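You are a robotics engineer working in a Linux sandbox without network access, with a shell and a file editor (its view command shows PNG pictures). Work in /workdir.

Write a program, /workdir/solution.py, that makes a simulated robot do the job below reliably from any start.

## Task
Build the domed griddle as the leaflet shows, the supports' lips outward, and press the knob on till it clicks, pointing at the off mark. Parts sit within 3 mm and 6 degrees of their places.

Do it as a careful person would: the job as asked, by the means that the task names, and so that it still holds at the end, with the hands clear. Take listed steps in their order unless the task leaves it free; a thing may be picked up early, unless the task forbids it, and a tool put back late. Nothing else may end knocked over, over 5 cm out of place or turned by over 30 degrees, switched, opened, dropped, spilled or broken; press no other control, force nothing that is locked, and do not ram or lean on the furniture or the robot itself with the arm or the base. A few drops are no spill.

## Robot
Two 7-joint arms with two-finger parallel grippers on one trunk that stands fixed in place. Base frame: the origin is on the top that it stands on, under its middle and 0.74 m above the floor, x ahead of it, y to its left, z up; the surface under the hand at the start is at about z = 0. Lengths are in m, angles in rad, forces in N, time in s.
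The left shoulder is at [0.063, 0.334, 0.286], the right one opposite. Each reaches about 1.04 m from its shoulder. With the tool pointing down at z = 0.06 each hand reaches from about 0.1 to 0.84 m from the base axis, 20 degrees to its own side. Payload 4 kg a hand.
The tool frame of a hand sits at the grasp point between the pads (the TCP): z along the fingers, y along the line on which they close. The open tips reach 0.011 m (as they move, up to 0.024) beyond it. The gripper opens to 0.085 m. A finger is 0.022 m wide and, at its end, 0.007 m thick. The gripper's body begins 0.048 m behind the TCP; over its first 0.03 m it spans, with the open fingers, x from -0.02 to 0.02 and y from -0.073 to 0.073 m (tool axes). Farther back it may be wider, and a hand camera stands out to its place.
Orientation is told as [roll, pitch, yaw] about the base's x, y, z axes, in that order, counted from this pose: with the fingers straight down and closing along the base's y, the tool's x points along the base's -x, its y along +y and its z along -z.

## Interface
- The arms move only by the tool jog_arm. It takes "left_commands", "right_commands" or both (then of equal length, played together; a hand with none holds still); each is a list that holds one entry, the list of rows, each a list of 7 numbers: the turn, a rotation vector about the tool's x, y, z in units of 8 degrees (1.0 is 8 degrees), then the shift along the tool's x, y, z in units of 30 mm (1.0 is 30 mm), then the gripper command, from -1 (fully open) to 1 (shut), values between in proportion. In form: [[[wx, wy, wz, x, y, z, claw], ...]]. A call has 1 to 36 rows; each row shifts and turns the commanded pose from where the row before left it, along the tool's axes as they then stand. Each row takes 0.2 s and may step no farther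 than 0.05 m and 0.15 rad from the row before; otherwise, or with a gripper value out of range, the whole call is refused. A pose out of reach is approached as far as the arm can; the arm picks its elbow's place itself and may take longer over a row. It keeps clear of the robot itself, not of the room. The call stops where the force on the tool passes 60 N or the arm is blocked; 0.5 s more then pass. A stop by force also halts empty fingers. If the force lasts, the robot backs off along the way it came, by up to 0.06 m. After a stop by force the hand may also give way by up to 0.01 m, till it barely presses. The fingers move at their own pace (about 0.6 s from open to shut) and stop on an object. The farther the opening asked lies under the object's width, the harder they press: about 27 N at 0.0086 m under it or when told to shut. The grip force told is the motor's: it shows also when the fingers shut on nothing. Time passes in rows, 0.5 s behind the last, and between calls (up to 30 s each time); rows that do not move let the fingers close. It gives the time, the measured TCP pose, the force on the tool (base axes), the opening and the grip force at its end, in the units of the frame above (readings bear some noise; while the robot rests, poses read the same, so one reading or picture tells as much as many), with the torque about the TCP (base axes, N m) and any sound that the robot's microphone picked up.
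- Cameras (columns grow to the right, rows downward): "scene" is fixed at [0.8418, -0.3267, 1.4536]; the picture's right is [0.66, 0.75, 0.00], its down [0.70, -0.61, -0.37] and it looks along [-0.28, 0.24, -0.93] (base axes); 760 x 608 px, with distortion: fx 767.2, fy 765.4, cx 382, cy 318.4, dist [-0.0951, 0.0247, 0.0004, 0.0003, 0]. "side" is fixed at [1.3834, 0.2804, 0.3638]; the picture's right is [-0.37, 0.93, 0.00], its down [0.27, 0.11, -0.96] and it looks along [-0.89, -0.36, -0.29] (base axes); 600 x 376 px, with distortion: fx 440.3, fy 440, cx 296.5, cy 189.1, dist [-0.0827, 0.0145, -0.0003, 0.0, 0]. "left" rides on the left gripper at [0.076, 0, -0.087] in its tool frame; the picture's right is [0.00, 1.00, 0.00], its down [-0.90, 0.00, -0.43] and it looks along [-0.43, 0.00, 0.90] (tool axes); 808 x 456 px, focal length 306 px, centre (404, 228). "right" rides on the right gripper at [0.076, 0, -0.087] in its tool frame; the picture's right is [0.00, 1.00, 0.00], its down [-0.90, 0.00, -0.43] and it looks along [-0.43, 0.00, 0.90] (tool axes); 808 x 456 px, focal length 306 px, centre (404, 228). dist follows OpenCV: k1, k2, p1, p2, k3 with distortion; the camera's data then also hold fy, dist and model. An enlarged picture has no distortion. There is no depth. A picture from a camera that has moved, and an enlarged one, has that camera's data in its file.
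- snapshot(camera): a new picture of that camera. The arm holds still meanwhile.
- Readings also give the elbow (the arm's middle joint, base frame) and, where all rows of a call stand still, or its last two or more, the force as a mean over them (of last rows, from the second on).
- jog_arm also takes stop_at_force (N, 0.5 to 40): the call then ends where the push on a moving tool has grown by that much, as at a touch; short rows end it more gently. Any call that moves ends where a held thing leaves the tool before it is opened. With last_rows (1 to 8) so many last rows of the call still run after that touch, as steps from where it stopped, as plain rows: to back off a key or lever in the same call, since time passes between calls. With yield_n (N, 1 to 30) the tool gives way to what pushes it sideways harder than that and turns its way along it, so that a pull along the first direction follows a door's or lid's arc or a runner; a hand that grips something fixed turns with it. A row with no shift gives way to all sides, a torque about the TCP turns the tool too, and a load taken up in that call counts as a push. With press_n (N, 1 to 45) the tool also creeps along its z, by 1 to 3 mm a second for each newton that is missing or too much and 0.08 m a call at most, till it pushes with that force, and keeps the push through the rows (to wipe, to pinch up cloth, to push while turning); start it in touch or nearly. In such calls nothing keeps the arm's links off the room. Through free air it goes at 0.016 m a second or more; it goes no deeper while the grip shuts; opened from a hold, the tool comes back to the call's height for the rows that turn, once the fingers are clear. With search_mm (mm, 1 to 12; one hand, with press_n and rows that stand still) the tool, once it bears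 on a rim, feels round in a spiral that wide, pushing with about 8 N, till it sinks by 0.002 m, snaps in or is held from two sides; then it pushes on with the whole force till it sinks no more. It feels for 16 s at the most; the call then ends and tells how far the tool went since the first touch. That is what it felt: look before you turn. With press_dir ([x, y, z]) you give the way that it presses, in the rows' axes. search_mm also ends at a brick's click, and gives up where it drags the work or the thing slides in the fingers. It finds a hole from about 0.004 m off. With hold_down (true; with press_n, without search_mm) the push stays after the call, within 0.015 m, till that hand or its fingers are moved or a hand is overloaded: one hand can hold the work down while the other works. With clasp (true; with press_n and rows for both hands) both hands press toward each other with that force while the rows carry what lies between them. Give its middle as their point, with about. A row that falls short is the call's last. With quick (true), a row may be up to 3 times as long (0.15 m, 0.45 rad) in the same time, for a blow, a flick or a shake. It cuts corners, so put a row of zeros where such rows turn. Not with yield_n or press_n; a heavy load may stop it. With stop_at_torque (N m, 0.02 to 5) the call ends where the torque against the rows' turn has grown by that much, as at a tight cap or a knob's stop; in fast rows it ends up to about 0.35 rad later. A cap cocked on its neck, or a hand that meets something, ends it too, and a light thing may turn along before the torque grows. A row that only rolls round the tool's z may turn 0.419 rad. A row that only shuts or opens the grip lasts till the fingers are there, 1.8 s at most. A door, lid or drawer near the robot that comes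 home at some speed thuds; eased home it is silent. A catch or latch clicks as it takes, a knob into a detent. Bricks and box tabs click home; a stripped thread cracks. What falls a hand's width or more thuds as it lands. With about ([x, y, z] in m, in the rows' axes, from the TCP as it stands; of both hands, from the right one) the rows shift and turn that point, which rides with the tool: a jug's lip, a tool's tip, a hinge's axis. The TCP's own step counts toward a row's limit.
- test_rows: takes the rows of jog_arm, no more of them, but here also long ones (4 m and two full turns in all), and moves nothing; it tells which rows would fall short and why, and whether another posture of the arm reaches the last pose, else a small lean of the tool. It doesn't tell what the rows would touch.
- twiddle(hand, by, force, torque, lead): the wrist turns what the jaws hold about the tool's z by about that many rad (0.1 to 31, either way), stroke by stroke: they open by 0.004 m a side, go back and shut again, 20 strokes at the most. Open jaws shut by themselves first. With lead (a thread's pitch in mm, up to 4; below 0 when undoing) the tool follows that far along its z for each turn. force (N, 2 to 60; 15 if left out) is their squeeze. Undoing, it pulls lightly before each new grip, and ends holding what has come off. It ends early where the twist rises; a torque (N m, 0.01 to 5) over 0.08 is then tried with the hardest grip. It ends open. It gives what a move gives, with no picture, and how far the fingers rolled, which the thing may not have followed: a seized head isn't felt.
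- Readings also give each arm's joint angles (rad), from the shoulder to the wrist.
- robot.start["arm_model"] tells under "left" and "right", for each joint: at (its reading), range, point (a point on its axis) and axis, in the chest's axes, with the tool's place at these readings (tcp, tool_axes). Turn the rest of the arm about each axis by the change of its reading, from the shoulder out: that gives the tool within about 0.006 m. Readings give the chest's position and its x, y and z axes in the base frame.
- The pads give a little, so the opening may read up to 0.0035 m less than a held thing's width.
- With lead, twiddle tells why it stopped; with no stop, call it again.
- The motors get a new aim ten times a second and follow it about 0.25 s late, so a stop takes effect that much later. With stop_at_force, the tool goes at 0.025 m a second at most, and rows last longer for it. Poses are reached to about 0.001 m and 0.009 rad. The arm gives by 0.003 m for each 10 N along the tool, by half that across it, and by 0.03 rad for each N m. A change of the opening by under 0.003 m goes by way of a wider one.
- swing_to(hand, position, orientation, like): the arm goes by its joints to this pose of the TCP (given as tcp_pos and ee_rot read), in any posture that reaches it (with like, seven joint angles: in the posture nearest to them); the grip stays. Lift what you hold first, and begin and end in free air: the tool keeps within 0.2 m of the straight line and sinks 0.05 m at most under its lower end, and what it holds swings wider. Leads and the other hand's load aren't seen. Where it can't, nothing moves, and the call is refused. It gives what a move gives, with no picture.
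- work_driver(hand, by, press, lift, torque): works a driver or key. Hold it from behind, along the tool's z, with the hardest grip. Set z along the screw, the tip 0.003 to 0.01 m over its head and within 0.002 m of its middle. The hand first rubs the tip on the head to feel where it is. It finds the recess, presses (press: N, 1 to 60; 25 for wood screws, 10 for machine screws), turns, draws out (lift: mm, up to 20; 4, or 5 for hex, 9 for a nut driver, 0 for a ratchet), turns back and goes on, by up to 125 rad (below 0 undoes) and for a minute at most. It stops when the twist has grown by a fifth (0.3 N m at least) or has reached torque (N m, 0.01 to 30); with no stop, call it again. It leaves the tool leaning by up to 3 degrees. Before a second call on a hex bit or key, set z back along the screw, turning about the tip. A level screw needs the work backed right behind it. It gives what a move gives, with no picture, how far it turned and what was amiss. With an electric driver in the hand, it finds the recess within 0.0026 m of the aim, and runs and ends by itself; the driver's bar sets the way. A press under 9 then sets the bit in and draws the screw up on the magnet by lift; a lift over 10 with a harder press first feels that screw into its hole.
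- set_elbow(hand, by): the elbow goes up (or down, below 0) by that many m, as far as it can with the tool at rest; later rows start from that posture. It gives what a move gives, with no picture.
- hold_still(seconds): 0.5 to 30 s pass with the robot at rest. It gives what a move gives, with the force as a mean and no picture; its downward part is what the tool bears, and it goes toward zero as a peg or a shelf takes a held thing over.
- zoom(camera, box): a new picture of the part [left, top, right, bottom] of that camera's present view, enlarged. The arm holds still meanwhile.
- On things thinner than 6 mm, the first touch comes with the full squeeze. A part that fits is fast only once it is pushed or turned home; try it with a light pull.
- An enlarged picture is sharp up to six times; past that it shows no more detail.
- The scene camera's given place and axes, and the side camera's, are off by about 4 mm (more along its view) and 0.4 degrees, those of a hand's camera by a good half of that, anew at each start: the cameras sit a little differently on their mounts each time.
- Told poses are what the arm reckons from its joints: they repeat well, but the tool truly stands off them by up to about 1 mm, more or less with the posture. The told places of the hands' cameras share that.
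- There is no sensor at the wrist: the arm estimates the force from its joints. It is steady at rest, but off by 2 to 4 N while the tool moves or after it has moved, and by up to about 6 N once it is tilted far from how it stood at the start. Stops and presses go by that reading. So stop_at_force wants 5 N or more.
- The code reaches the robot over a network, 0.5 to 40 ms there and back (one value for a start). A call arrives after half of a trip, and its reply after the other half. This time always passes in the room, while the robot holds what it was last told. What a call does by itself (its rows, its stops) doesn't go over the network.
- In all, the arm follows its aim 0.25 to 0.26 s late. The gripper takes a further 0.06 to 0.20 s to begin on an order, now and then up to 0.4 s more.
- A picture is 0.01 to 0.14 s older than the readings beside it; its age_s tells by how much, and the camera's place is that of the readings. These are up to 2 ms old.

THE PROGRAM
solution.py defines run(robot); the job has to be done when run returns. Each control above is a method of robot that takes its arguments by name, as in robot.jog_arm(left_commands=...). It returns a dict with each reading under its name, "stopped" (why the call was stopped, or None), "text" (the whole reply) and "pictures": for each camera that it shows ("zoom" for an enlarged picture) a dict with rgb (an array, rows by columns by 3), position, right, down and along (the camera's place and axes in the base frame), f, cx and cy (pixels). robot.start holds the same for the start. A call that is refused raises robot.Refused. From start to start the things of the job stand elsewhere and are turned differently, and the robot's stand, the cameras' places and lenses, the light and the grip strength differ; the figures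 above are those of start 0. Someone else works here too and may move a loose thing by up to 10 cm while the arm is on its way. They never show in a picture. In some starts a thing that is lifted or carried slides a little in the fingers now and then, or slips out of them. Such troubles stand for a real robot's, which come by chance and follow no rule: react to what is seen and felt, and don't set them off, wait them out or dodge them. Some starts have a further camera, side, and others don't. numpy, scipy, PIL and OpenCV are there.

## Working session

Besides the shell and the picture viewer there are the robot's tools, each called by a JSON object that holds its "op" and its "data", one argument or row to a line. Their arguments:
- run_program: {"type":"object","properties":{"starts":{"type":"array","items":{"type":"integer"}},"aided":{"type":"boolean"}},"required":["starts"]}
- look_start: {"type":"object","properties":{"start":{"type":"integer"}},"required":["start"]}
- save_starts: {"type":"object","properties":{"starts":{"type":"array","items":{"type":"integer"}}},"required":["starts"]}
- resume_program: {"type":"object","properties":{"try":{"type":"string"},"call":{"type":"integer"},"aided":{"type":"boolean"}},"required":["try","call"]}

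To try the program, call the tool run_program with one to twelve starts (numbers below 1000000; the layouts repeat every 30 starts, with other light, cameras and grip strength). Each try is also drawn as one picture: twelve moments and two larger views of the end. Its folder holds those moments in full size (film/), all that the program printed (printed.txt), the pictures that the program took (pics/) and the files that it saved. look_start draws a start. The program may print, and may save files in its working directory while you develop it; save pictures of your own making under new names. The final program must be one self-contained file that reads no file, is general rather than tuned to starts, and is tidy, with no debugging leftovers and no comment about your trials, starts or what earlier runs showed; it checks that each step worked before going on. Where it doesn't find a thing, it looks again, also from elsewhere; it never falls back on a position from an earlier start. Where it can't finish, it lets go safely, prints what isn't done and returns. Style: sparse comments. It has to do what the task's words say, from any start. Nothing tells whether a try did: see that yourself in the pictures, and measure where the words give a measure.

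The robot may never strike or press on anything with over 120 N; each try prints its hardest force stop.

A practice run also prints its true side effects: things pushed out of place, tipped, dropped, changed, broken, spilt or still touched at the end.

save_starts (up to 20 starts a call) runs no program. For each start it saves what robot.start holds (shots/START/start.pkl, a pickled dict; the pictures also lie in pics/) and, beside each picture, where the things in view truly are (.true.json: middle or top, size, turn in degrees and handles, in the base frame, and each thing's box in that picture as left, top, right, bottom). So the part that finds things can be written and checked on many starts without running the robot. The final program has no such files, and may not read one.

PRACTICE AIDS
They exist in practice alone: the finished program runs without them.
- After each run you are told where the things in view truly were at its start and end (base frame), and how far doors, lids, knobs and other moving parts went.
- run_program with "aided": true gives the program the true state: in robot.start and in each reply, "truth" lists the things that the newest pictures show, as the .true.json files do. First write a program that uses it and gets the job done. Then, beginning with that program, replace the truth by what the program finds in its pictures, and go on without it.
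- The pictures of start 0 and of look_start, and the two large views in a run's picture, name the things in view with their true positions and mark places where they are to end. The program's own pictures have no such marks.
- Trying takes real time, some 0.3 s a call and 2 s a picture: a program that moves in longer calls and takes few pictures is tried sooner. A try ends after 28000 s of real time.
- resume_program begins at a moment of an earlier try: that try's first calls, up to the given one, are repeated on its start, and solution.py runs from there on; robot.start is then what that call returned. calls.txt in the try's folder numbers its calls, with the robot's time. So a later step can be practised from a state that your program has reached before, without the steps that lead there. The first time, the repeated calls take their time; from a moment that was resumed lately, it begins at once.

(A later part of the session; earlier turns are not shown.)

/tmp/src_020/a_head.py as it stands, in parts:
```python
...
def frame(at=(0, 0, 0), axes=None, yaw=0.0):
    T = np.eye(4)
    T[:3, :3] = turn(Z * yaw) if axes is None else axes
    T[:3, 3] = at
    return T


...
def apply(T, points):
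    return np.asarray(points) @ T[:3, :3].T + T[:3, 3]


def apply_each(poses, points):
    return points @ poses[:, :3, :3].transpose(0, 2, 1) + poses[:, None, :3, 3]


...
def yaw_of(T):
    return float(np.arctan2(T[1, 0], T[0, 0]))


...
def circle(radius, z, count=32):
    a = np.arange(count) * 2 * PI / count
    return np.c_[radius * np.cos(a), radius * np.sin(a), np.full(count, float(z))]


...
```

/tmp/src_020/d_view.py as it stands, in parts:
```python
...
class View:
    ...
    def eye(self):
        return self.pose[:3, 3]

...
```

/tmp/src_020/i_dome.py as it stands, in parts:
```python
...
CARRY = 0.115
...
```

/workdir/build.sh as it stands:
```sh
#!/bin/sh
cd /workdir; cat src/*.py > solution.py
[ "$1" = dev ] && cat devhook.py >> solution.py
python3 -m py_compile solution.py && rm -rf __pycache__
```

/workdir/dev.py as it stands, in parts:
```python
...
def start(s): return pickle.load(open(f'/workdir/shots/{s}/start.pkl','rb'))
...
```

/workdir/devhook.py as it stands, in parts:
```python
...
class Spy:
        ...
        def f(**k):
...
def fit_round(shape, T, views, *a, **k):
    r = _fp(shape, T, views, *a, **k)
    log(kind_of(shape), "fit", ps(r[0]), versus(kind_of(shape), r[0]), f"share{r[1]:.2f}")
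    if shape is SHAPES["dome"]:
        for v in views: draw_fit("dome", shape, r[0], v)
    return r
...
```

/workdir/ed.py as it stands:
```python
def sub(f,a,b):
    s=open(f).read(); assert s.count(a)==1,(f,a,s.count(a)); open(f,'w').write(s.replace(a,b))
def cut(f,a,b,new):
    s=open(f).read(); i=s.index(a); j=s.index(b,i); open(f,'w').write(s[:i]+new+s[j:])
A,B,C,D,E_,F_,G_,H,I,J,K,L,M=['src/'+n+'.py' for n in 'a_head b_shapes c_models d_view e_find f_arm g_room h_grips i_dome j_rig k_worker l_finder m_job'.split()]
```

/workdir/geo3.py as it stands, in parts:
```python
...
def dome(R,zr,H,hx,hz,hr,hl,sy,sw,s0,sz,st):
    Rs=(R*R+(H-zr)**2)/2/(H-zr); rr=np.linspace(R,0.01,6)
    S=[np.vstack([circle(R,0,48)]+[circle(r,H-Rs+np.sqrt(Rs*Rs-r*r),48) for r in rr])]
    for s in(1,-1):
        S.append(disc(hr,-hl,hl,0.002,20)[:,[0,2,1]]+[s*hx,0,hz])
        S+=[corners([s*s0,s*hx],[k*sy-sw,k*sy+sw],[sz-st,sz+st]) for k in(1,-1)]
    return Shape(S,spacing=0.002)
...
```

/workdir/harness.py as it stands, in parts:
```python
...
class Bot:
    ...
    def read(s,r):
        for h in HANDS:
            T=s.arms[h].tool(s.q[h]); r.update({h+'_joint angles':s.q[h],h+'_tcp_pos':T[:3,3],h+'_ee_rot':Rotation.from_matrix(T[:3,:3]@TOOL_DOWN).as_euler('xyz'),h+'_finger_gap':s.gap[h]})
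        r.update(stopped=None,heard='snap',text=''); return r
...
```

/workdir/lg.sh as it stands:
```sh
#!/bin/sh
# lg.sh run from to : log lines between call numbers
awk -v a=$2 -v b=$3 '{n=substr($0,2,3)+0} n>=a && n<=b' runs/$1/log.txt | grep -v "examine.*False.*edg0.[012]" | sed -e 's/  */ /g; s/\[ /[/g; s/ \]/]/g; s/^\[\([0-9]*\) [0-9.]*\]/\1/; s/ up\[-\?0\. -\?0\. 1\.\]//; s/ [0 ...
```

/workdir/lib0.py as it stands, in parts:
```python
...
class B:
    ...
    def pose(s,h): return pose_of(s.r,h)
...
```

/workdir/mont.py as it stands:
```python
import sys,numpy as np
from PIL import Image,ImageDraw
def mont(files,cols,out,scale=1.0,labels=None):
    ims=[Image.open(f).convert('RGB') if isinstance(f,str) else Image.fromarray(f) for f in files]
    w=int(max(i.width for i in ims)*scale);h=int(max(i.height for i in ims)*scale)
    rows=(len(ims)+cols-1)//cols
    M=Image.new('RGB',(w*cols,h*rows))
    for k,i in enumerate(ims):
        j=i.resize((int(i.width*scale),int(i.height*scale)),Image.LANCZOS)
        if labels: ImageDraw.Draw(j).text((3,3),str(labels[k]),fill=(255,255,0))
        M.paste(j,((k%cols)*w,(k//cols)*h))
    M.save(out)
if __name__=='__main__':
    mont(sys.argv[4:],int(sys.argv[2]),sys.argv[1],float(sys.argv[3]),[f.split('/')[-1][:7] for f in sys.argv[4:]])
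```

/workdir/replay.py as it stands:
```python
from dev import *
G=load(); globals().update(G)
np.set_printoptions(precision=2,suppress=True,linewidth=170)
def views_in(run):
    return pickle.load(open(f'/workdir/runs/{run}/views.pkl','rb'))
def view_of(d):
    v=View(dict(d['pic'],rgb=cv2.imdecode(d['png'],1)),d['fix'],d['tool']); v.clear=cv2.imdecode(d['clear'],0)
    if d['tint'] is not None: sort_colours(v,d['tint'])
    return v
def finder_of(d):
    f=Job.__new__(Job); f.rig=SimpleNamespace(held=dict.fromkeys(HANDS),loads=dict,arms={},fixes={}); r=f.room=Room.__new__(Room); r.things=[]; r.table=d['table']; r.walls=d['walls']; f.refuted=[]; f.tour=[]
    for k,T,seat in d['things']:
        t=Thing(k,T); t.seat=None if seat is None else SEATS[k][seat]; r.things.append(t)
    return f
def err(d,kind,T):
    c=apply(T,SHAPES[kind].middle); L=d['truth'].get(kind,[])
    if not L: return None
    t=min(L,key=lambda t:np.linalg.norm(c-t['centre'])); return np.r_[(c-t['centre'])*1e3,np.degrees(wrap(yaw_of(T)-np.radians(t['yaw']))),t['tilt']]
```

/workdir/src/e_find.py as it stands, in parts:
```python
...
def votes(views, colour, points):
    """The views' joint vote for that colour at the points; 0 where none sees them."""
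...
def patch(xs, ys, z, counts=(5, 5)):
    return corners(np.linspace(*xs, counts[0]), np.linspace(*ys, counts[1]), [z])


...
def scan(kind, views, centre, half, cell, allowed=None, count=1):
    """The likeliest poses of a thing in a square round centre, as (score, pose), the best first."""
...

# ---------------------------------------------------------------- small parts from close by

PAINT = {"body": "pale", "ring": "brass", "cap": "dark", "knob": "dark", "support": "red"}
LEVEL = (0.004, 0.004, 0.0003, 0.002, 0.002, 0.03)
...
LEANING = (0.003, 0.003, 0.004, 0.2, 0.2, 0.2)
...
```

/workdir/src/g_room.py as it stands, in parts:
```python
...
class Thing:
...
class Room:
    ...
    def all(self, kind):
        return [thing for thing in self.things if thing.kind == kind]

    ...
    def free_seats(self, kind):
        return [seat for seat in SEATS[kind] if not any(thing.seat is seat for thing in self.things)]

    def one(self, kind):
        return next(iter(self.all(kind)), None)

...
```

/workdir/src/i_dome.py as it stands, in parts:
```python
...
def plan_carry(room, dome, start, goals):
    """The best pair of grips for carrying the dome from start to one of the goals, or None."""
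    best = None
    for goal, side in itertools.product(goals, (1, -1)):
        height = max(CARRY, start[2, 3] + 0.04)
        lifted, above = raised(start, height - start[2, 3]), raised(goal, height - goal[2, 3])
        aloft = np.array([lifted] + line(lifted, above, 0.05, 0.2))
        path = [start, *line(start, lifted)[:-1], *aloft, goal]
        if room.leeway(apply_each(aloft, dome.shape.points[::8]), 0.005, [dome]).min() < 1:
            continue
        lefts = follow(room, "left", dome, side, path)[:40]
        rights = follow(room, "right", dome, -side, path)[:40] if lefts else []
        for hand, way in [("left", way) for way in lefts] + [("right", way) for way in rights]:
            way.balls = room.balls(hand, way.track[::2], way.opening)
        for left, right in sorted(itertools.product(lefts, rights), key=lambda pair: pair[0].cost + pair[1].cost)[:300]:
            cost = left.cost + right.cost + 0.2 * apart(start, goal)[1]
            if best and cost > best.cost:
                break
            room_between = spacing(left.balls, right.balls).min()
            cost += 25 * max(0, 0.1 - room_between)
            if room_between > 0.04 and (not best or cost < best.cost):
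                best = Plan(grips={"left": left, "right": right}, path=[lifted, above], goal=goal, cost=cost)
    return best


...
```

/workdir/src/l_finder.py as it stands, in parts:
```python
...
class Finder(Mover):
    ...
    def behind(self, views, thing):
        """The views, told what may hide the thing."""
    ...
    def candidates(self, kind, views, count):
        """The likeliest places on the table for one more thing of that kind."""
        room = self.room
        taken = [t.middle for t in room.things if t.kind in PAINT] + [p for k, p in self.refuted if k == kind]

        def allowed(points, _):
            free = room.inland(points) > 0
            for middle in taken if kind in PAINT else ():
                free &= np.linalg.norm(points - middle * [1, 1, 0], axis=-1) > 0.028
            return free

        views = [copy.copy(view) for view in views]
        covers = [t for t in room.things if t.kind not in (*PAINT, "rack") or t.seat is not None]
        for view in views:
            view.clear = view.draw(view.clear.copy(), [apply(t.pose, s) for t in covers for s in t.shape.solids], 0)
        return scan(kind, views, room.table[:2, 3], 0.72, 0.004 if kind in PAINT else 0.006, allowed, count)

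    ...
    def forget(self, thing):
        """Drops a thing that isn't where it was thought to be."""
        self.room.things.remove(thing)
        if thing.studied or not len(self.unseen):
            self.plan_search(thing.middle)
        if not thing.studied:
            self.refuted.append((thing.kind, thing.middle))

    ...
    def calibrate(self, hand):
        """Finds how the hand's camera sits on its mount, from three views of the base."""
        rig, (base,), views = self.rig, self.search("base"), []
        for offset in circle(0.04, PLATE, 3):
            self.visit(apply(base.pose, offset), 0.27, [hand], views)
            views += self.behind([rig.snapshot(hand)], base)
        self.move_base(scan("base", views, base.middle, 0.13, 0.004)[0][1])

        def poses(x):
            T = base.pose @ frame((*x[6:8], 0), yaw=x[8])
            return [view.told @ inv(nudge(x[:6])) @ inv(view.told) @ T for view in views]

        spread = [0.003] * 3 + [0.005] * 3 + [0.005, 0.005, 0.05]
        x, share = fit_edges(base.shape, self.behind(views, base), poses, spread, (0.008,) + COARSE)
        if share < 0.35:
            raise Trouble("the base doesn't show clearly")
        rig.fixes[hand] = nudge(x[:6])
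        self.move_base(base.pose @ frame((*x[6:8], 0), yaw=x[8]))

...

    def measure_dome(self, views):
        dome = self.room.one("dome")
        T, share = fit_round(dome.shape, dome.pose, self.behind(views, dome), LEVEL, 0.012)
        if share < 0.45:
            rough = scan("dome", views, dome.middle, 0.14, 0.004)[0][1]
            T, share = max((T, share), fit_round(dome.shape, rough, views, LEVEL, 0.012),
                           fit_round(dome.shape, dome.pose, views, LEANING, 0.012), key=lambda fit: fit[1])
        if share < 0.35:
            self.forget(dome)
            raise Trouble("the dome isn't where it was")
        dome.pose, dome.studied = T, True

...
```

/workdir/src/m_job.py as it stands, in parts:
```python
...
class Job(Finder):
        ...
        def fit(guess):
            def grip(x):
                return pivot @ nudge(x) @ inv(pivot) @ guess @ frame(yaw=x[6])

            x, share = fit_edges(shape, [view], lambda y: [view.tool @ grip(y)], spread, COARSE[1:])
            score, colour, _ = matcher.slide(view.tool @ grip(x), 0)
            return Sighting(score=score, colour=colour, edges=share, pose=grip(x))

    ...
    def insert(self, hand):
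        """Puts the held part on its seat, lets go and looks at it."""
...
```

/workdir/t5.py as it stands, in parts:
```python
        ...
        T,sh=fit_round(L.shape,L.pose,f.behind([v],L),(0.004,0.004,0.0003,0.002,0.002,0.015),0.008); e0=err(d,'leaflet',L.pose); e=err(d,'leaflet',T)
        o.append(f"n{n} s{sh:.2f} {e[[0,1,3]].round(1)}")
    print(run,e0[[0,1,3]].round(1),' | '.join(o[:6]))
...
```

```bash
cd /workdir && cat dev.py; cat > /tmp/v.py <<'E'
import sys; sys.path.insert(0,'/workdir')
from replay import *
ims=[]
for s,calls in ((9,(229,232,241)),(20,(231,234,237))):
    V=views_in(f'021_start{s}')
    for c in calls:
        d=[v for v in V if v['call']==c][0]; v=view_of(d)
        a=v.rgb[...,::-1].copy()
        b=np.dstack([(v.colours[k]+1)*127 for k in ('blue','dark','wood')]).astype('u1')
        ims.append(cv2.resize(np.hstack([a,b]),None,fx=0.5,fy=0.5,interpolation=cv2.INTER_AREA))
cv2.imwrite('/tmp/t.png',np.hstack([np.vstack(ims[:3]),np.vstack(ims[3:])]))
E
python /tmp/v.py
```

```text
import json,glob,pickle,sys,numpy as np,cv2
from PIL import Image
from mont import mont
STARTS=sorted([int(x.split('/')[-1]) for x in glob.glob('/workdir/shots/*')])
def start(s): return pickle.load(open(f'/workdir/shots/{s}/start.pkl','rb'))
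def truth(s):
    T={}
    for f in glob.glob(f'/workdir/shots/{s}/pics/*.true.json'):
        for t in json.load(open(f))['things']: T[(t['name'],tuple(t['centre']))]=t
    return [t for k,t in sorted(T.items())]
def one(T,n): return [t for t in T if n==t['name'].split()[-1]][0]
def loadpic(f):
    d=json.load(open(f[:-4]+'.json')); d['rgb']=np.array(Image.open(f).convert('RGB')); return d
def lastrun(k=1): return sorted(glob.glob('/workdir/runs/*'))[-k]
def load(*names):
    g={}
    for f in sorted(glob.glob('/workdir/src/*.py')):
        if not names or f.split('/')[-1][0] in names: exec(compile(open(f).read(),f,'exec'),g)
    return g
def overlay(g,view,items,col=(0,255,0),up=1):
    im=cv2.resize(view.rgb,None,fx=up,fy=up,interpolation=cv2.INTER_CUBIC)
    for sh,T in items:
        p,px,n=g['edge_samples'](sh,T,view)
        for u in (px+.5)*up-.5: cv2.circle(im,(int(u[0]*16),int(u[1]*16)),10,col,-1,cv2.LINE_AA,4)
    return im
def rect(view,T,xs,ys,res):
    u,v=np.meshgrid(np.arange(xs[0],xs[1],res),np.arange(ys[1],ys[0],-res))
    P=np.stack([u,v,0*u],-1)@T[:3,:3].T+T[:3,3]; uv=view.project(P).astype('f4')
    return cv2.remap(view.rgb,uv,None,cv2.INTER_LINEAR)
def grid(im,xs,ys,res,step):
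    im=im.copy()
    for x in np.arange(np.ceil(xs[0]/step),xs[1]/step):
        u=int(round((x*step-xs[0])/res)); im[::3,min(u,im.shape[1]-1)]=(0,255,0); cv2.putText(im,str(int(round(x*step*1000))),(u+1,10),0,0.35,(255,255,0))
    for y in np.arange(np.ceil(ys[0]/step),ys[1]/step):
        v=int(round((ys[1]-y*step)/res)); im[min(v,im.shape[0]-1),::3]=(0,255,0); cv2.putText(im,str(int(round(y*step*1000))),(1,v-1),0,0.35,(255,255,0))
    return im
```

View /tmp/t.png

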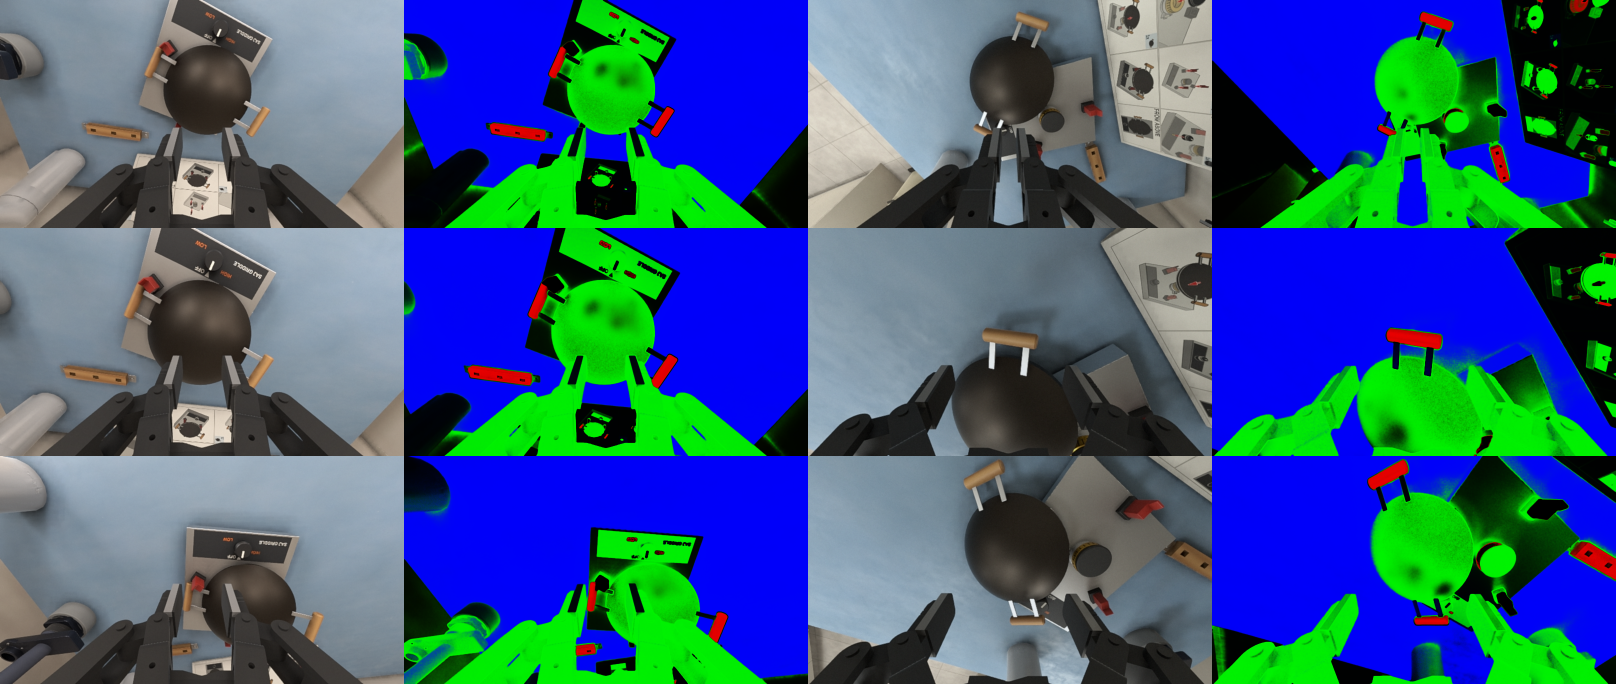

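```bash
cd /workdir && export OMP_NUM_THREADS=1 OPENBLAS_NUM_THREADS=1 && cp -r src /tmp/src_021 && cat > /tmp/lean.py <<'E'
import sys,time; sys.path.insert(0,'/workdir')
from replay import *
def hunt(views, T, random):
    bars = patch((-0.13, 0.13), (-0.028, 0.028), 0.022, (2, 7))
    probes = [("dark", 0.25, circle(0.09, 0.012, 24)), ("dark", -0.2, circle(0.11, 0.005, 24)), ("wood", 0.4, bars),
              ("wood", -0.15, np.vstack([bars * s for s in ([0.87, 1, 1], [1.13, 1, 1])] + [patch((-0.13, 0.13), (-0.043, 0.043), 0.022, (2, 2))]*3))]
    spread, best = np.array([0.04, 0.04, 0.04, 0.25, 0.25, 0.4]), np.array([[*T[:2, 3], 0.05, 0, 0, yaw_of(T)]])
    for k in range(14):
        x = np.vstack([best, best[random.integers(len(best), size=4000)] + random.normal(0, spread * 0.78**k, (4000, 6))])
        x[:, 2:5] = x[:, 2:5].clip((0, -0.6, -0.6), (0.12, 0.6, 0.6))
        poses = np.tile(np.eye(4), (len(x), 1, 1))
        poses[:, :3, :3], poses[:, :3, 3] = Rotation.from_euler("xyz", x[:, 3:]).as_matrix(), x[:, :3]
        score = sum(weight * votes(views, colour, apply_each(poses, points)).mean(1) for colour, weight, points in probes)
        best = x[np.argsort(-score)[:100]]
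    return poses[score.argmax()], score.max()
ims=[]
for s,sets in ((9,((229,),(229,230),(229,232),(229,241),(232,241))),(20,((231,),(231,235),(231,234),(231,237),(234,237)))):
    V=views_in(f'021_start{s}')
    for calls in sets:
        ds=[[v for v in V if v['call']==c][0] for c in calls]; vs=[view_of(d) for d in ds]
        d=ds[0]; f=finder_of(d); dome=f.room.one('dome') or Thing('dome',frame(d['truth']['dome'][0]['centre'],yaw=np.radians(d['truth']['dome'][0]['yaw'])))
        t0=time.time()
        T,sc=hunt(vs,dome.pose,np.random.default_rng(0))
        t1=time.time()
        U,sh=fit_round(dome.shape,T,f.behind(vs,dome),LEANING,0.008)
        print(s,calls,f'{sc:.2f}',err(d,'dome',T),np.degrees(np.arccos(T[2,2])).round(),'|',f'{sh:.2f}',err(d,'dome',U),np.degrees(np.arccos(U[2,2])).round(),f'{t1-t0:.1f} {time.time()-t1:.1f}')
E
python /tmp/lean.py
```

```text
9 (229,) 0.76 [ 4.15  2.72  4.75 -0.02 19.  ] 10.0 | 0.72 [ 1.94 -0.05 -0.02  0.05 19.  ] 17.0 0.7 0.6
9 (229, 230) 0.67 [-11.87   9.93   3.58   1.4   19.  ] 27.0 | 0.53 [-6.09  3.76  5.29  1.92 19.  ] 26.0 1.4 1.2
9 (229, 232) 0.76 [-2.63 -2.6   0.39  0.57 19.  ] 20.0 | 0.82 [-0.15  0.16 -0.83  0.53 19.  ] 19.0 1.4 1.1
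9 (229, 241) 0.74 [-0.13  4.63  2.7   0.03 19.  ] 14.0 | 0.76 [-0.3   0.42 -0.39  0.68 19.  ] 19.0 1.3 1.1
9 (232, 241) 0.65 [ 2.68  4.34  9.38  0.02 19.  ] 12.0 | 0.73 [ 0.24  0.32  0.37  0.35 19.  ] 18.0 1.4 1.2
20 (231,) 0.61 [11.65  0.47  5.12 -1.51 22.  ] 30.0 | 0.81 [ 1.29  0.71  0.37 -0.19 22.  ] 23.0 0.8 0.6
20 (231, 235) 0.77 [ 6.58 -5.07 13.24  1.6  22.  ] 24.0 | 0.53 [ 5.67  1.64 14.02  0.41 22.  ] 22.0 1.4 1.2
20 (231, 234) 0.59 [ 3.34 -3.36  4.9   0.83 22.  ] 24.0 | 0.79 [ 0.46  0.69  0.81 -0.05 22.  ] 22.0 1.4 1.2
20 (231, 237) 0.76 [ 3.68 -2.07  1.37  0.08 22.  ] 27.0 | 0.78 [ 0.72  0.35 -0.07 -0.09 22.  ] 23.0 1.4 1.3
20 (234, 237) 0.74 [ -1.34   1.08  -3.36 179.54  22.  ] 25.0 | 0.72 [  0.13   0.44  -0.12 179.91  22.  ] 22.0 1.4 1.3
```

```bash
cd /workdir && grep -h "dome fit" runs/01[89]_start*/log.txt runs/020_start*/log.txt | sed 's/.*share//' | sort | uniq -c | tr '\n' ';' ; python - <<'E'
from ed import *
sub(E_, '''# ---------------------------------------------------------------- small parts from close by
''', '''def leaning_dome(views, near, random):
    """The likeliest pose of a dome that may lean on something, bred from ever closer random guesses."""
    bars = patch((-0.13, 0.13), (-0.028, 0.028), 0.022, (2, 7))
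    beside = np.vstack([bars * [0.87, 1, 1], bars * [1.13, 1, 1], patch((-0.13, 0.13), (-0.043, 0.043), 0.022, (2, 2))])
    probes = (("dark", 0.25, circle(0.09, 0.012, 24)), ("dark", -0.2, circle(0.11, 0.005, 24)),
              ("wood", 0.4, bars), ("wood", -0.15, beside))
    spread, best = np.array([0.04, 0.04, 0.04, 0.25, 0.25, 0.4]), np.array([[*near[:2, 3], 0.05, 0, 0, yaw_of(near)]])
    for k in range(14):
        x = random.normal(random.choice(best, 4000), spread * 0.78**k)
        x[:, 2:5] = x[:, 2:5].clip((0, -0.6, -0.6), (0.12, 0.6, 0.6))
        poses = np.tile(np.eye(4), (len(x), 1, 1))
        poses[:, :3, :3], poses[:, :3, 3] = Rotation.from_euler("xyz", x[:, 3:]).as_matrix(), x[:, :3]
        score = sum(w * votes(views, colour, apply_each(poses, points)).mean(1) for colour, w, points in probes)
        best = x[np.argsort(-score)[:100]]
    return poses[score.argmax()]


# ---------------------------------------------------------------- small parts from close by
''')
cut(L, '''    def measure_dome(self, views):''', '''        if share < 0.35:
            self.forget(dome)''', '''    def measure_dome(self, views):
        dome = self.room.one("dome")
        spread = LEVEL if dome.pose[2, 3] < 0.003 else LEANING
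        T, share = fit_round(dome.shape, dome.pose, self.behind(views, dome), spread, 0.012)
        if share < 0.5:
            flat = fit_round(dome.shape, scan("dome", views, dome.middle, 0.14, 0.004)[0][1], views, LEVEL, 0.012)
            leaning = fit_round(dome.shape, leaning_dome(views, dome.pose, self.room.random), views, LEANING, 0.008)
            T, share = max((T, share), flat, (leaning[0], leaning[1] - 0.1), key=lambda fit: fit[1])
''')
sub(I, '''    best = None
    for goal, side in itertools.product(goals, (1, -1)):
        height = max(CARRY, start[2, 3] + 0.04)
''', '''    best, lowest = None, apply(start, dome.shape.vertices)[:, 2].min()
    height = start[2, 3] + max(CARRY - lowest, 0.04)
    for goal, side in itertools.product(goals, (1, -1)):
''')
s=open(I).read()
open(I,'w').write(s.rstrip('\n')+'\n\n\n')
E
./build.sh dev; cat runs/021_start9/printed.txt | tail -20; ls runs/021_start9 | grep -v '^f[0-9]'
```

```text
      2 0.04;      1 0.18;      1 0.23;      1 0.26;      1 0.30;      1 0.37;      1 0.40;      1 0.44;      2 0.45;      2 0.46;      1 0.47;      1 0.48;      1 0.49;      2 0.50;      2 0.51;      2 0.52;      1 0.53;      3 0.54;      1 0.55;      1 0.56;      1 0.57;      3 0.59;      3 0.60;      4 0.61;      2 0.62;      5 0.63;      5 0.64;      9 0.65;      5 0.66;      7 0.67;      3 0.68;      9 0.69;      5 0.70;      6 0.71;      6 0.72;      3 0.73;      2 0.74;      3 0.75;      8 0.76;     11 0.77;      9 0.78;      5 0.79;      4 0.80;      5 0.81;      7 0.82;      6 0.83;      7 0.84;      5 0.85;      2 0.86;      8 0.87;      3 0.88;      2 0.89;      1 0.93;      1 0.94;Trouble: the dome is nowhere to be seen
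Trouble: the dome is nowhere to be seen
Trouble: the dome is nowhere to be seen
Trouble: the dome is nowhere to be seen
Trouble: the dome is nowhere to be seen
Trouble: the dome is nowhere to be seen
Trouble: the dome is nowhere to be seen
Trouble: the dome is nowhere to be seen
Trouble: the dome is nowhere to be seen
Trouble: the dome is nowhere to be seen
Trouble: the dome is nowhere to be seen
Trouble: the dome is nowhere to be seen
Trouble: the dome is nowhere to be seen
Trouble: the dome is nowhere to be seen
Trouble: the dome is nowhere to be seen
Trouble: the dome is nowhere to be seen
Trouble: the dome is nowhere to be seen
Trouble: the dome is nowhere to be seen
Not done: dome
calls 645 clock 1125.3
calls.txt
film
film.png
log.txt
pics
printed.txt
solution.py
views.pkl
```

```bash
cd /workdir && python - <<'E'
from ed import *
sub(L, '''        covers = [t for t in room.things if t.kind not in (*PAINT, "rack") or t.seat is not None]
''', '''        covers = [t for t in room.things if t.kind not in (*PAINT, "rack") or t.seat is not None]
        if kind == "dome" and not room.free_seats("knob"):
            covers = room.all("leaflet") + room.all("trunk")
''')
E
./build.sh dev
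```

```text
(no output)
```

{"op": "run_program", "data": {
  "starts": [9,20,1,2,3,4,5,6],
  "aided": true
}}

```text
start 9: the program ran to its end; ended at 440 s after 249 calls; force stops 0; side effects: none; picture: runs/022_start9/film.png
truly, at the start (base frame, m): griddle base middle [0.449, 0.038, 0.034], turned 165.0 degrees; burner body middle [0.195, -0.336, 0.016], turned -86.0 degrees; flame ring middle [0.112, 0.004, 0.011], turned 9.0 degrees; burner cap middle [0.25, -0.114, 0.009], turned 67.0 degrees; dome support middle [0.333, -0.193, 0.026], turned 30.0 degrees; dome support middle [0.22, -0.185, 0.031], turned 0.0 degrees; dome support middle [0.12, -0.267, 0.026], turned -150.0 degrees; griddle dome middle [0.777, -0.044, 0.028], turned 106.0 degrees; control knob middle [0.242, -0.016, 0.011], turned -160.0 degrees; leaflet middle [0.501, -0.35, 0.133], turned -178.0 degrees
truly, at the end (base frame, m): griddle base middle [0.449, 0.038, 0.034], turned 165.0 degrees; burner body middle [0.436, 0.018, 0.04], turned 166.0 degrees; flame ring middle [0.444, 0.017, 0.059], turned 38.0 degrees; burner cap middle [0.444, 0.016, 0.072], turned 113.0 degrees; dome support middle [0.374, 0.084, 0.067], turned 135.0 degrees; dome support middle [0.537, 0.042, 0.067], turned 15.0 degrees; dome support middle [0.419, -0.078, 0.067], turned -105.0 degrees; griddle dome middle [0.444, 0.016, 0.11], turned 165.0 degrees; control knob middle [0.476, 0.14, 0.052], turned 164.0 degrees; leaflet middle [0.501, -0.35, 0.133], turned -178.0 degrees
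Trouble: the body slipped out of the fingers
Trouble: the dome slipped out of the fingers
The griddle is built.
calls 249 clock 439.9

start 20: the program ran to its end; ended at 416 s after 249 calls; force stops 0; side effects: none; picture: runs/022_start20/film.png
truly, at the start (base frame, m): griddle base middle [0.323, 0.147, 0.034], turned -144.0 degrees; burner body middle [0.025, 0.114, 0.016], turned -156.0 degrees; flame ring middle [0.084, -0.118, 0.011], turned -10.0 degrees; burner cap middle [0.264, -0.256, 0.009], turned 131.0 degrees; dome support middle [0.325, -0.088, 0.026], turned 112.0 degrees; dome support middle [0.278, -0.128, 0.026], turned 141.0 degrees; dome support middle [0.196, -0.207, 0.026], turned -15.0 degrees; griddle dome middle [0.414, 0.43, 0.028], turned 131.0 degrees; control knob middle [0.106, 0.051, 0.011], turned 167.0 degrees; leaflet middle [0.537, -0.062, 0.133], turned -135.0 degrees
truly, at the end (base frame, m): griddle base middle [0.323, 0.147, 0.034], turned -144.0 degrees; burner body middle [0.331, 0.124, 0.04], turned -144.0 degrees; flame ring middle [0.336, 0.128, 0.059], turned -2.0 degrees; burner cap middle [0.336, 0.127, 0.072], turned 107.0 degrees; dome support middle [0.24, 0.118, 0.067], turned -174.0 degrees; dome support middle [0.376, 0.218, 0.067], turned 66.0 degrees; dome support middle [0.394, 0.05, 0.067], turned -54.0 degrees; griddle dome middle [0.338, 0.129, 0.11], turned 36.0 degrees; control knob middle [0.261, 0.232, 0.052], turned -143.0 degrees; leaflet middle [0.537, -0.062, 0.133], turned -135.0 degrees
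Trouble: the dome has moved
Trouble: the dome slipped out of the fingers
The griddle is built.
calls 249 clock 415.6

start 1: the program ran to its end; ended at 402 s after 241 calls; force stops 0; side effects: none; picture: runs/022_start1/film.png
truly, at the start (base frame, m): griddle base middle [0.347, 0.165, 0.034], turned -134.0 degrees; burner body middle [0.042, 0.109, 0.016], turned 19.0 degrees; flame ring middle [0.161, 0.018, 0.011], turned 3.0 degrees; burner cap middle [0.237, -0.217, 0.009], turned -94.0 degrees; dome support middle [0.252, -0.007, 0.026], turned -104.0 degrees; dome support middle [0.301, -0.119, 0.026], turned -10.0 degrees; dome support middle [0.173, -0.159, 0.031], turned -135.0 degrees; griddle dome middle [0.527, 0.424, 0.028], turned -83.0 degrees; control knob middle [0.082, -0.035, 0.011], turned 128.0 degrees; leaflet middle [0.556, -0.023, 0.133], turned -131.0 degrees
truly, at the end (base frame, m): griddle base middle [0.347, 0.165, 0.034], turned -134.0 degrees; burner body middle [0.358, 0.145, 0.04], turned -133.0 degrees; flame ring middle [0.363, 0.15, 0.059], turned 37.0 degrees; burner cap middle [0.362, 0.149, 0.072], turned -99.0 degrees; dome support middle [0.27, 0.122, 0.067], turned -164.0 degrees; dome support middle [0.386, 0.244, 0.067], turned 76.0 degrees; dome support middle [0.433, 0.083, 0.067], turned -44.0 degrees; griddle dome middle [0.364, 0.151, 0.11], turned -133.0 degrees; control knob middle [0.27, 0.238, 0.052], turned -131.0 degrees; leaflet middle [0.556, -0.023, 0.133], turned -131.0 degrees
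Trouble: the dome slipped out of the fingers
The griddle is built.
calls 241 clock 401.7

start 2: the program ran to its end; ended at 544 s after 292 calls; force stops 0; side effects: none; picture: runs/022_start2/film.png
truly, at the start (base frame, m): griddle base middle [0.281, 0.113, 0.034], turned -84.0 degrees; burner body middle [0.187, -0.151, 0.016], turned 99.0 degrees; flame ring middle [0.102, -0.117, 0.011], turned 175.0 degrees; burner cap middle [0.497, -0.299, 0.009], turned 27.0 degrees; dome support middle [0.357, -0.15, 0.026], turned -173.0 degrees; dome support middle [0.411, -0.048, 0.026], turned 101.0 degrees; dome support middle [0.434, -0.178, 0.026], turned 77.0 degrees; griddle dome middle [0.284, 0.458, 0.028], turned 20.0 degrees; control knob middle [0.26, -0.103, 0.011], turned -115.0 degrees; leaflet middle [0.571, 0.078, 0.133], turned -89.0 degrees
truly, at the end (base frame, m): griddle base middle [0.281, 0.113, 0.034], turned -84.0 degrees; burner body middle [0.303, 0.107, 0.04], turned -85.0 degrees; burner cap middle [0.302, 0.115, 0.072], turned 92.0 degrees; dome support middle [0.263, 0.026, 0.067], turned -115.0 degrees; dome support middle [0.4, 0.124, 0.067], turned 6.0 degrees; dome support middle [0.247, 0.194, 0.067], turned 125.0 degrees; griddle dome middle [0.303, 0.114, 0.11], turned 96.0 degrees; control knob middle [0.176, 0.102, 0.052], turned -84.0 degrees; leaflet middle [0.571, 0.078, 0.133], turned -89.0 degrees
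Trouble: the dome slipped out of the fingers
Trouble: the dome isn't where it was
The griddle is built.
calls 292 clock 544.1

start 3: the program ran to its end; ended at 554 s after 313 calls; force stops 0; side effects: none; picture: runs/022_start3/film.png
truly, at the start (base frame, m): griddle base middle [0.39, 0.12, 0.034], turned -94.0 degrees; burner body middle [0.22, -0.096, 0.016], turned 167.0 degrees; flame ring middle [0.269, -0.206, 0.011], turned 115.0 degrees; burner cap middle [0.501, -0.363, 0.009], turned -54.0 degrees; dome support middle [0.485, -0.12, 0.031], turned -90.0 degrees; dome support middle [0.528, -0.175, 0.011], turned 1.0 degrees; dome support middle [0.436, -0.277, 0.011], turned -110.0 degrees; griddle dome middle [0.384, 0.473, 0.028], turned 108.0 degrees; control knob middle [0.417, -0.177, 0.011], turned 16.0 degrees; leaflet middle [0.657, 0.029, 0.133], turned -91.0 degrees
truly, at the end (base frame, m): griddle base middle [0.39, 0.12, 0.034], turned -94.0 degrees; burner body middle [0.411, 0.112, 0.04], turned -94.0 degrees; flame ring middle [0.412, 0.119, 0.059], turned 124.0 degrees; burner cap middle [0.411, 0.12, 0.072], turned -45.0 degrees; dome support middle [0.358, 0.039, 0.067], turned -124.0 degrees; dome support middle [0.509, 0.111, 0.067], turned -4.0 degrees; dome support middle [0.37, 0.206, 0.067], turned 116.0 degrees; griddle dome middle [0.412, 0.118, 0.11], turned 86.0 degrees; control knob middle [0.285, 0.128, 0.052], turned -95.0 degrees; leaflet middle [0.657, 0.029, 0.133], turned -91.0 degrees
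Trouble: the dome slipped out of the fingers
Trouble: the dome slipped out of the fingers
Trouble: the dome has moved
Trouble: the dome slipped out of the fingers
The griddle is built.
calls 313 clock 553.9

start 4: the program ran to its end; ended at 561 s after 314 calls; force stops 0; side effects: none; picture: runs/022_start4/film.png
truly, at the start (base frame, m): griddle base middle [0.278, -0.248, 0.034], turned -93.0 degrees; burner body middle [0.105, -0.566, 0.016], turned 12.0 degrees; flame ring middle [0.312, -0.432, 0.011], turned 119.0 degrees; burner cap middle [0.253, -0.653, 0.009], turned -158.0 degrees; dome support middle [0.509, -0.431, 0.026], turned 148.0 degrees; dome support middle [0.338, -0.514, 0.026], turned -5.0 degrees; dome support middle [0.484, -0.56, 0.026], turned 138.0 degrees; griddle dome middle [0.21, 0.107, 0.028], turned -88.0 degrees; control knob middle [0.269, -0.509, 0.011], turned -67.0 degrees; leaflet middle [0.565, -0.135, 0.133], turned -92.0 degrees
truly, at the end (base frame, m): griddle base middle [0.278, -0.248, 0.034], turned -93.0 degrees; burner body middle [0.3, -0.256, 0.04], turned -92.0 degrees; flame ring middle [0.3, -0.249, 0.059], turned 169.0 degrees; burner cap middle [0.3, -0.249, 0.072], turned -75.0 degrees; dome support middle [0.248, -0.331, 0.067], turned -123.0 degrees; dome support middle [0.398, -0.254, 0.067], turned -3.0 degrees; dome support middle [0.256, -0.163, 0.067], turned 118.0 degrees; griddle dome middle [0.3, -0.25, 0.11], turned -93.0 degrees; control knob middle [0.173, -0.243, 0.052], turned -93.0 degrees; leaflet middle [0.565, -0.135, 0.133], turned -92.0 degrees
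Trouble: the ring slipped out of the fingers
Trouble: the cap slipped out of the fingers
Trouble: the cap slipped out of the fingers
Trouble: the dome slipped out of the fingers
The griddle is built.
calls 314 clock 560.8

start 5: the program ran to its end; ended at 443 s after 260 calls; force stops 0; side effects: none; picture: runs/022_start5/film.png
truly, at the start (base frame, m): griddle base middle [0.431, -0.059, 0.034], turned -176.0 degrees; burner body middle [0.106, 0.105, 0.016], turned 120.0 degrees; flame ring middle [0.109, -0.047, 0.011], turned 101.0 degrees; burner cap middle [0.214, 0.019, 0.009], turned -150.0 degrees; dome support middle [0.257, -0.144, 0.026], turned -46.0 degrees; dome support middle [0.258, -0.27, 0.026], turned -153.0 degrees; dome support middle [0.154, -0.344, 0.026], turned 25.0 degrees; griddle dome middle [0.696, -0.006, 0.028], turned -92.0 degrees; control knob middle [0.186, -0.109, 0.011], turned -65.0 degrees; leaflet middle [0.553, -0.367, 0.133], turned 180.0 degrees
truly, at the end (base frame, m): griddle base middle [0.431, -0.059, 0.034], turned -176.0 degrees; burner body middle [0.425, -0.082, 0.04], turned -177.0 degrees; flame ring middle [0.431, -0.082, 0.059], turned 130.0 degrees; burner cap middle [0.431, -0.082, 0.072], turned -177.0 degrees; dome support middle [0.439, -0.179, 0.067], turned -86.0 degrees; dome support middle [0.344, -0.039, 0.067], turned 154.0 degrees; dome support middle [0.512, -0.028, 0.067], turned 34.0 degrees; griddle dome middle [0.432, -0.083, 0.11], turned -176.0 degrees; control knob middle [0.423, 0.046, 0.052], turned -176.0 degrees; leaflet middle [0.553, -0.367, 0.133], turned 180.0 degrees
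Trouble: the dome slipped out of the fingers
The griddle is built.
calls 260 clock 442.9

start 6: the program ran to its end; ended at 556 s after 301 calls; force stops 0; side effects: none; picture: runs/022_start6/film.png
truly, at the start (base frame, m): griddle base middle [0.3, 0.134, 0.034], turned -89.0 degrees; burner body middle [0.115, -0.053, 0.016], turned -28.0 degrees; flame ring middle [0.252, -0.193, 0.011], turned 25.0 degrees; burner cap middle [0.312, -0.058, 0.009], turned -129.0 degrees; dome support middle [0.607, -0.105, 0.026], turned -149.0 degrees; dome support middle [0.511, -0.114, 0.026], turned 51.0 degrees; dome support middle [0.28, -0.283, 0.026], turned -57.0 degrees; griddle dome middle [0.364, 0.453, 0.028], turned 74.0 degrees; control knob middle [0.349, -0.173, 0.011], turned -21.0 degrees; leaflet middle [0.614, 0.15, 0.133], turned -90.0 degrees
truly, at the end (base frame, m): griddle base middle [0.3, 0.134, 0.034], turned -89.0 degrees; burner body middle [0.323, 0.127, 0.04], turned -89.0 degrees; flame ring middle [0.322, 0.134, 0.059], turned 11.0 degrees; burner cap middle [0.321, 0.134, 0.072], turned -160.0 degrees; dome support middle [0.272, 0.218, 0.067], turned 121.0 degrees; dome support middle [0.275, 0.05, 0.067], turned -119.0 degrees; dome support middle [0.419, 0.137, 0.067], turned 1.0 degrees; griddle dome middle [0.322, 0.133, 0.11], turned 91.0 degrees; control knob middle [0.194, 0.133, 0.052], turned -90.0 degrees; leaflet middle [0.614, 0.15, 0.133], turned -90.0 degrees
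Trouble: the cap isn't gripped
Trouble: the cap isn't where it was
Trouble: the support can't be put there with this grip
Trouble: the dome slipped out of the fingers
The griddle is built.
calls 301 clock 555.4
```

```bash
cd /workdir && grep -n "fit_dome\|FORCED" runs/022_start3/log.txt | cut -c1-120; ./lg.sh 022_start3 215 300 200 | grep -v "swing\|route\|test" | head -80
```

```text
266:[191  337.5] > fit_dome
288:[210  377.0] ! fit_dome the dome slipped out of the fingers
294:[214  388.7] > fit_dome
318:[233  423.2] ! fit_dome the dome slipped out of the fingers
324:[237  435.1] > fit_dome
350:[257  455.6] ! fit_dome the dome has moved
351:[257  455.6] > fit_dome
373:[276  494.9] ! fit_dome the dome slipped out of the fingers
379:[280  505.5] > fit_dome
216 measure_base [390.1 120.3 0.4] yaw-94.1 ERR[0.1 0.3 2.9] dyaw-0.1 tilt0 share0.84
217 sits cap True off [-1.4 -0.9 0.2] yaw179.4 up[-0.01 -0.01 1.] col0.84 edg0.76 ERR[0.7 0.4 0.6] dyaw130.3 tilt0
218 sits support True off [-0.5 -1. 0.] yaw0.5 up[-0.01 0. 1.] col0.90 edg0.88 ERR[0.9 0.7 0.2] dyaw0.4 tilt0
219 sits support True off [-0.7 -0.6 0.] yaw-0.4 up[-0. -0.02 1.] col0.84 edg0.87 ERR[0.1 -0.4 0.2] dyaw-0.5 tilt0
220 sits support True off [0.2 0.1 0.] yaw0.2 up[0. 0.01 1.] col0.86 edg0.82 ERR[0.8 0.7 0.4] dyaw0.1 tilt0
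221 sits knob True off [0. 0.3 0.1] yaw-4.2 col0.50 edg0.79 ERR[-0.4 -0.2 -0.4] dyaw-3.2 tilt0
223 dome fit [387.9 434. 2.9] yaw106.5 up[0.01 -0. 1.] ERR[-0.1 -0.3 2.2] dyaw0.5 tilt0 share0.86
223 plan_carry c1.2 [412.5 118.8 82.1] yaw85.9 left w0.068 lean0
224 . jog_a 1 l[383.9 459.6 225.1] F[0.9 0.5 -0.6] g0.0851 r[388.5 128.8 188.5] F[-0.5 0. -0.3] g0.0843 
228 dome fit [387.8 434.6 2.8] yaw106.5 up[0.01 -0. 1.] ERR[-0.1 0.4 2.1] dyaw0.5 tilt0 share0.40
228 dome fit [388. 434.1 0.2] yaw106.5 ERR[-0. 0.1 -0.5] dyaw0.5 tilt0 share0.73
228 dome fit [388. 434. 0.7] yaw106.5 ERR[-0. 0.1 0.] dyaw0.5 tilt0 share0.81
229 . jog_a 1 l[351.4 559.5 120.1] F[0.5 0.3 -0.4] g0.0851 r[428.3 300.9 120.5] F[0.2 -1.3 1.] g0.0843 
230 . jog_a 22 stop_=7 l[351.3 559.3 27.6] F[1.9 -1.1 0.2] g0.0851 r[425.7 309.1 27.9] F[-1.9 0.1 1.1] g0.0843 
231 . jog_a 1 l[351.5 559.5 27.8] F[3.1 -1.4 1.6] g0.068 r[425.8 309. 28.9] F[1. 0.4 3.8] g0.068 
233 . jog_a 24 l[350.7 557.3 140.5] F[1.4 -0.3 -2.5] g0.068 r[425.5 307.5 138.9] F[0.2 -0.7 0.1] g0.0 STOP in row 8 (right hand): the held thing left the tool 
233 ! carry the dome slipped out of the fingers
233 ! fit_dome the dome slipped out of the fingers
233 > ease_down
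234 . jog_a 31 stop_=6 l[351.2 556.9 28.8] F[1.7 1.5 3.3] g0.068 STOP in row 30 (left hand): touch 
235 . jog_a 1 l[351. 556.7 28.8] F[1.7 -0.2 1.3] g0.0843 
236 . jog_a 9 l[351. 555.9 140.] F[1.5 -0.7 -0.2] g0.0843 
237 . jog_a 1 r[425.1 307.1 137.3] F[-0.1 -0.4 0.7] g0.012 
237 > fit_dome
237 > inspect
239 measure_base [390.2 120.3 0.3] yaw-94.1 ERR[0.1 0.3 2.8] dyaw-0.1 tilt0 share0.72
240 sits cap True off [-1.2 -0.5 0.2] yaw-0.2 up[-0.02 -0.02 1.] col0.84 edg0.78 ERR[1.2 -0.2 0.5] dyaw-49.3 tilt0
241 sits support False off [0.3 -1.1 -0.] yaw180.0 up[0.01 0. 1.] col0.42 edg0.82 ERR[0.7 1.3 0.1] dyaw179.9 tilt0
242 sits support True off [-0.8 0.3 -0.] yaw0.8 up[-0. 0.01 1.] col0.87 edg0.91 ERR[0.4 -0.4 0.2] dyaw0.7 tilt0
243 sits support True off [-0.2 -0.7 0.1] yaw-1.1 up[-0.01 -0.01 1.] col0.93 edg0.79 ERR[0.9 0.3 0.3] dyaw-1.2 tilt0
244 sits knob False off [-0.1 0.1 0.] yaw-10.1 col-0.16 edg0.82 ERR[-0.5 -0.1 -0.5] dyaw-9.2 tilt0
244 > check support
246 measure_base [390.3 120.6 0.2] yaw-94.1 ERR[0.2 0.6 2.7] dyaw-0.1 tilt0 share0.79
247 sits support True off [-0.4 -0.7 0.] yaw-0.1 up[-0.02 -0.02 1.] col0.85 edg0.80 ERR[0.3 0.8 0.] dyaw-0.3 tilt0
247 > check knob
249 measure_base [390.5 120.4 0.1] yaw-94.1 ERR[0.4 0.4 2.6] dyaw-0.1 tilt0 share0.89
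250 sits knob True off [0.2 0.3 0.1] yaw-0.3 col0.40 edg0.83 ERR[-0.1 -0.2 -0.7] dyaw0.6 tilt0
252 dome fit [387. 430.8 -1.4] yaw106.0 up[0.02 -0.01 1.] ERR[-0.1 -0.7 -2.1] dyaw0.0 tilt0 share0.65
252 plan_carry c1.2 [412.8 118.8 81.8] yaw85.9 left w0.068 lean0
253 . jog_a 1 l[383.2 457.4 221.5] F[0.4 -1.5 -0.1] g0.0843 r[276. 128.4 152.8] F[1.2 -0.7 -0.1] g0.0851 
257 dome fit [380.4 441.8 -1.4] yaw106.1 up[0.02 -0.01 1.] ERR[73.4 -11.7 -2.1] dyaw-2.9 tilt0 share0.08
257 dome fit [307. 453.3 0.1] yaw109.5 ERR[0. 0.3 -0.6] dyaw0.5 tilt0 share0.72
257 dome fit [307.1 453.2 0.7] yaw109.6 up[-0.01 0. 1.] ERR[0.1 0.3 -0.] dyaw0.6 tilt0 share0.79
257 ! fit_dome the dome has moved
257 > fit_dome
257 > inspect
259 measure_base [390. 120. 0.2] yaw-94.1 ERR[-0. 0.1 2.7] dyaw-0.1 tilt0 share0.81
260 sits cap True off [-1.5 -0.5 0.1] yaw0.3 up[-0.02 -0.01 1.] col0.84 edg0.74 ERR[1. -0.2 0.4] dyaw-48.8 tilt0
261 sits support True off [0.5 -0.1 -0.] yaw1.0 up[-0.01 0.02 1.] col0.83 edg0.91 ERR[0. 1.1 -0.] dyaw0.9 tilt0
262 sits support True off [-1.1 0.2 -0.] yaw0.5 up[-0.01 0.01 1.] col0.85 edg0.90 ERR[0.1 -0.4 0.] dyaw0.4 tilt0
263 sits support True off [-0.2 -0.3 0.1] yaw-0.8 up[-0.01 -0.01 1.] col0.91 edg0.76 ERR[0.7 0.3 0.3] dyaw-0.9 tilt0
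264 sits knob True off [-0.3 0.2 0.1] yaw0.2 col-0.09 edg0.84 ERR[-0.6 -0. -0.6] dyaw1.1 tilt0
266 dome fit [306.8 453.3 0.1] yaw109.4 ERR[-0.2 0.3 -0.6] dyaw0.4 tilt0 share0.83
266 plan_carry c1.4 [412.4 118.4 81.9] yaw85.9 left w0.018 lean15
267 . jog_a 1 l[303.1 478.5 222.6] F[1.6 -0.1 0.3] g0.0316 r[395.2 112.8 188.1] F[0.1 0.2 0.1] g0.0851 
271 dome fit [307.4 453.6 0.2] yaw109.4 ERR[0.4 0.6 -0.5] dyaw0.4 tilt0 share0.72
272 . jog_a 1 l[275.2 579.8 120.] F[1.3 -0.8 0.5] g0.0316 r[354.1 321.5 120.5] F[-0.7 -1.1 0.7] g0.0851 
273 . jog_a 22 stop_=7 l[268.6 577.8 35.7] F[1.1 -1.4 -0.7] g0.0316 r[351.4 329.8 27.6] F[0.5 -0.4 1.1] g0.0851 
274 . jog_a 1 l[268.8 577.7 35.7] F[1.8 -2.2 0.5] g0.0176 r[351.2 329.7 27.9] F[-0.9 -1.3 0.4] g0.068 
276 . jog_a 26 l[282.2 548.5 151.7] F[1.8 -1.6 -1.6] g0.0176 r[356.5 298.3 143.3] F[0.2 -0.5 -1.1] g0.0 STOP in row 9 (right hand): the held thing left the tool 
276 ! carry the dome slipped out of the fingers
276 ! fit_dome the dome slipped out of the fingers
276 > ease_down
277 . jog_a 32 stop_=6 l[279.2 550.8 35.7] F[2.1 -1.5 -3.7] g0.0176 STOP in row 31 (left hand): touch 
278 . jog_a 1 l[279.2 550.8 35.8] F[1. -2.2 -0.2] g0.0339 
279 . jog_a 8 l[289.1 552.4 140.1] F[0.7 0.2 1.1] g0.0339 
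280 . jog_a 1 r[355.2 299.2 143.3] F[0. -0.1 -0.8] g0.012 
280 > fit_dome
280 > inspect
282 measure_base [390.6 120.5 0.3] yaw-94.1 ERR[0.5 0.5 2.8] dyaw-0.1 tilt0 share0.88
283 sits cap True off [-1.5 -1.1 0.1] yaw-179.7 up[-0. -0.01 1.] col0.82 edg0.79 ERR[0.8 0.5 0.5] dyaw131.2 tilt0
284 sits support True off [-0.4 -0.4 0.] yaw0.8 up[-0.01 0. 1.] col0.90 edg0.88 ERR[0.7 0.7 0.2] dyaw0.7 tilt0
285 sits support True off [-0.5 -0.8 0.] yaw-0.5 up[0. -0.01 1.] col-0.04 edg0.86 ERR[0. -0. 0.1] dyaw-0.5 tilt0
286 sits support True off [-0.6 0.1 0.1] yaw0.3 up[0. 0.01 1.] col0.86 edg0.82 ERR[0.4 0.9 0.5] dyaw0.2 tilt0
287 sits knob True off [0.2 -0.3 0.1] yaw-3.7 col0.50 edg0.81 ERR[-0.6 -0.1 -0.6] dyaw-2.8 tilt0
289 dome fit [313.3 425.7 -0.1] yaw107.4 ERR[0.3 -0.4 -0.8] dyaw0.4 tilt0 share0.74
289 plan_carry c1.6 [412.8 118.9 82.1] yaw85.9 left w0.018 lean15
290 . jog_a 1 l[339.2 434.6 221.9] F[1.3 0. 1.2] g0.0325 r[388.6 128.5 188.1] F[-0.3 -0.7 -0.2] g0.0851 
294 dome fit [313.5 426.3 -0.] yaw107.3 ERR[0.5 0.2 -0.7] dyaw0.3 tilt0 share0.65
295 . jog_a 1 l[285.8 552.8 120.5] F[2.1 -0.5 -0.6] g0.0325 r[351.5 301.7 120.4] F[1.2 -0.9 0.4] g0.0851 
```

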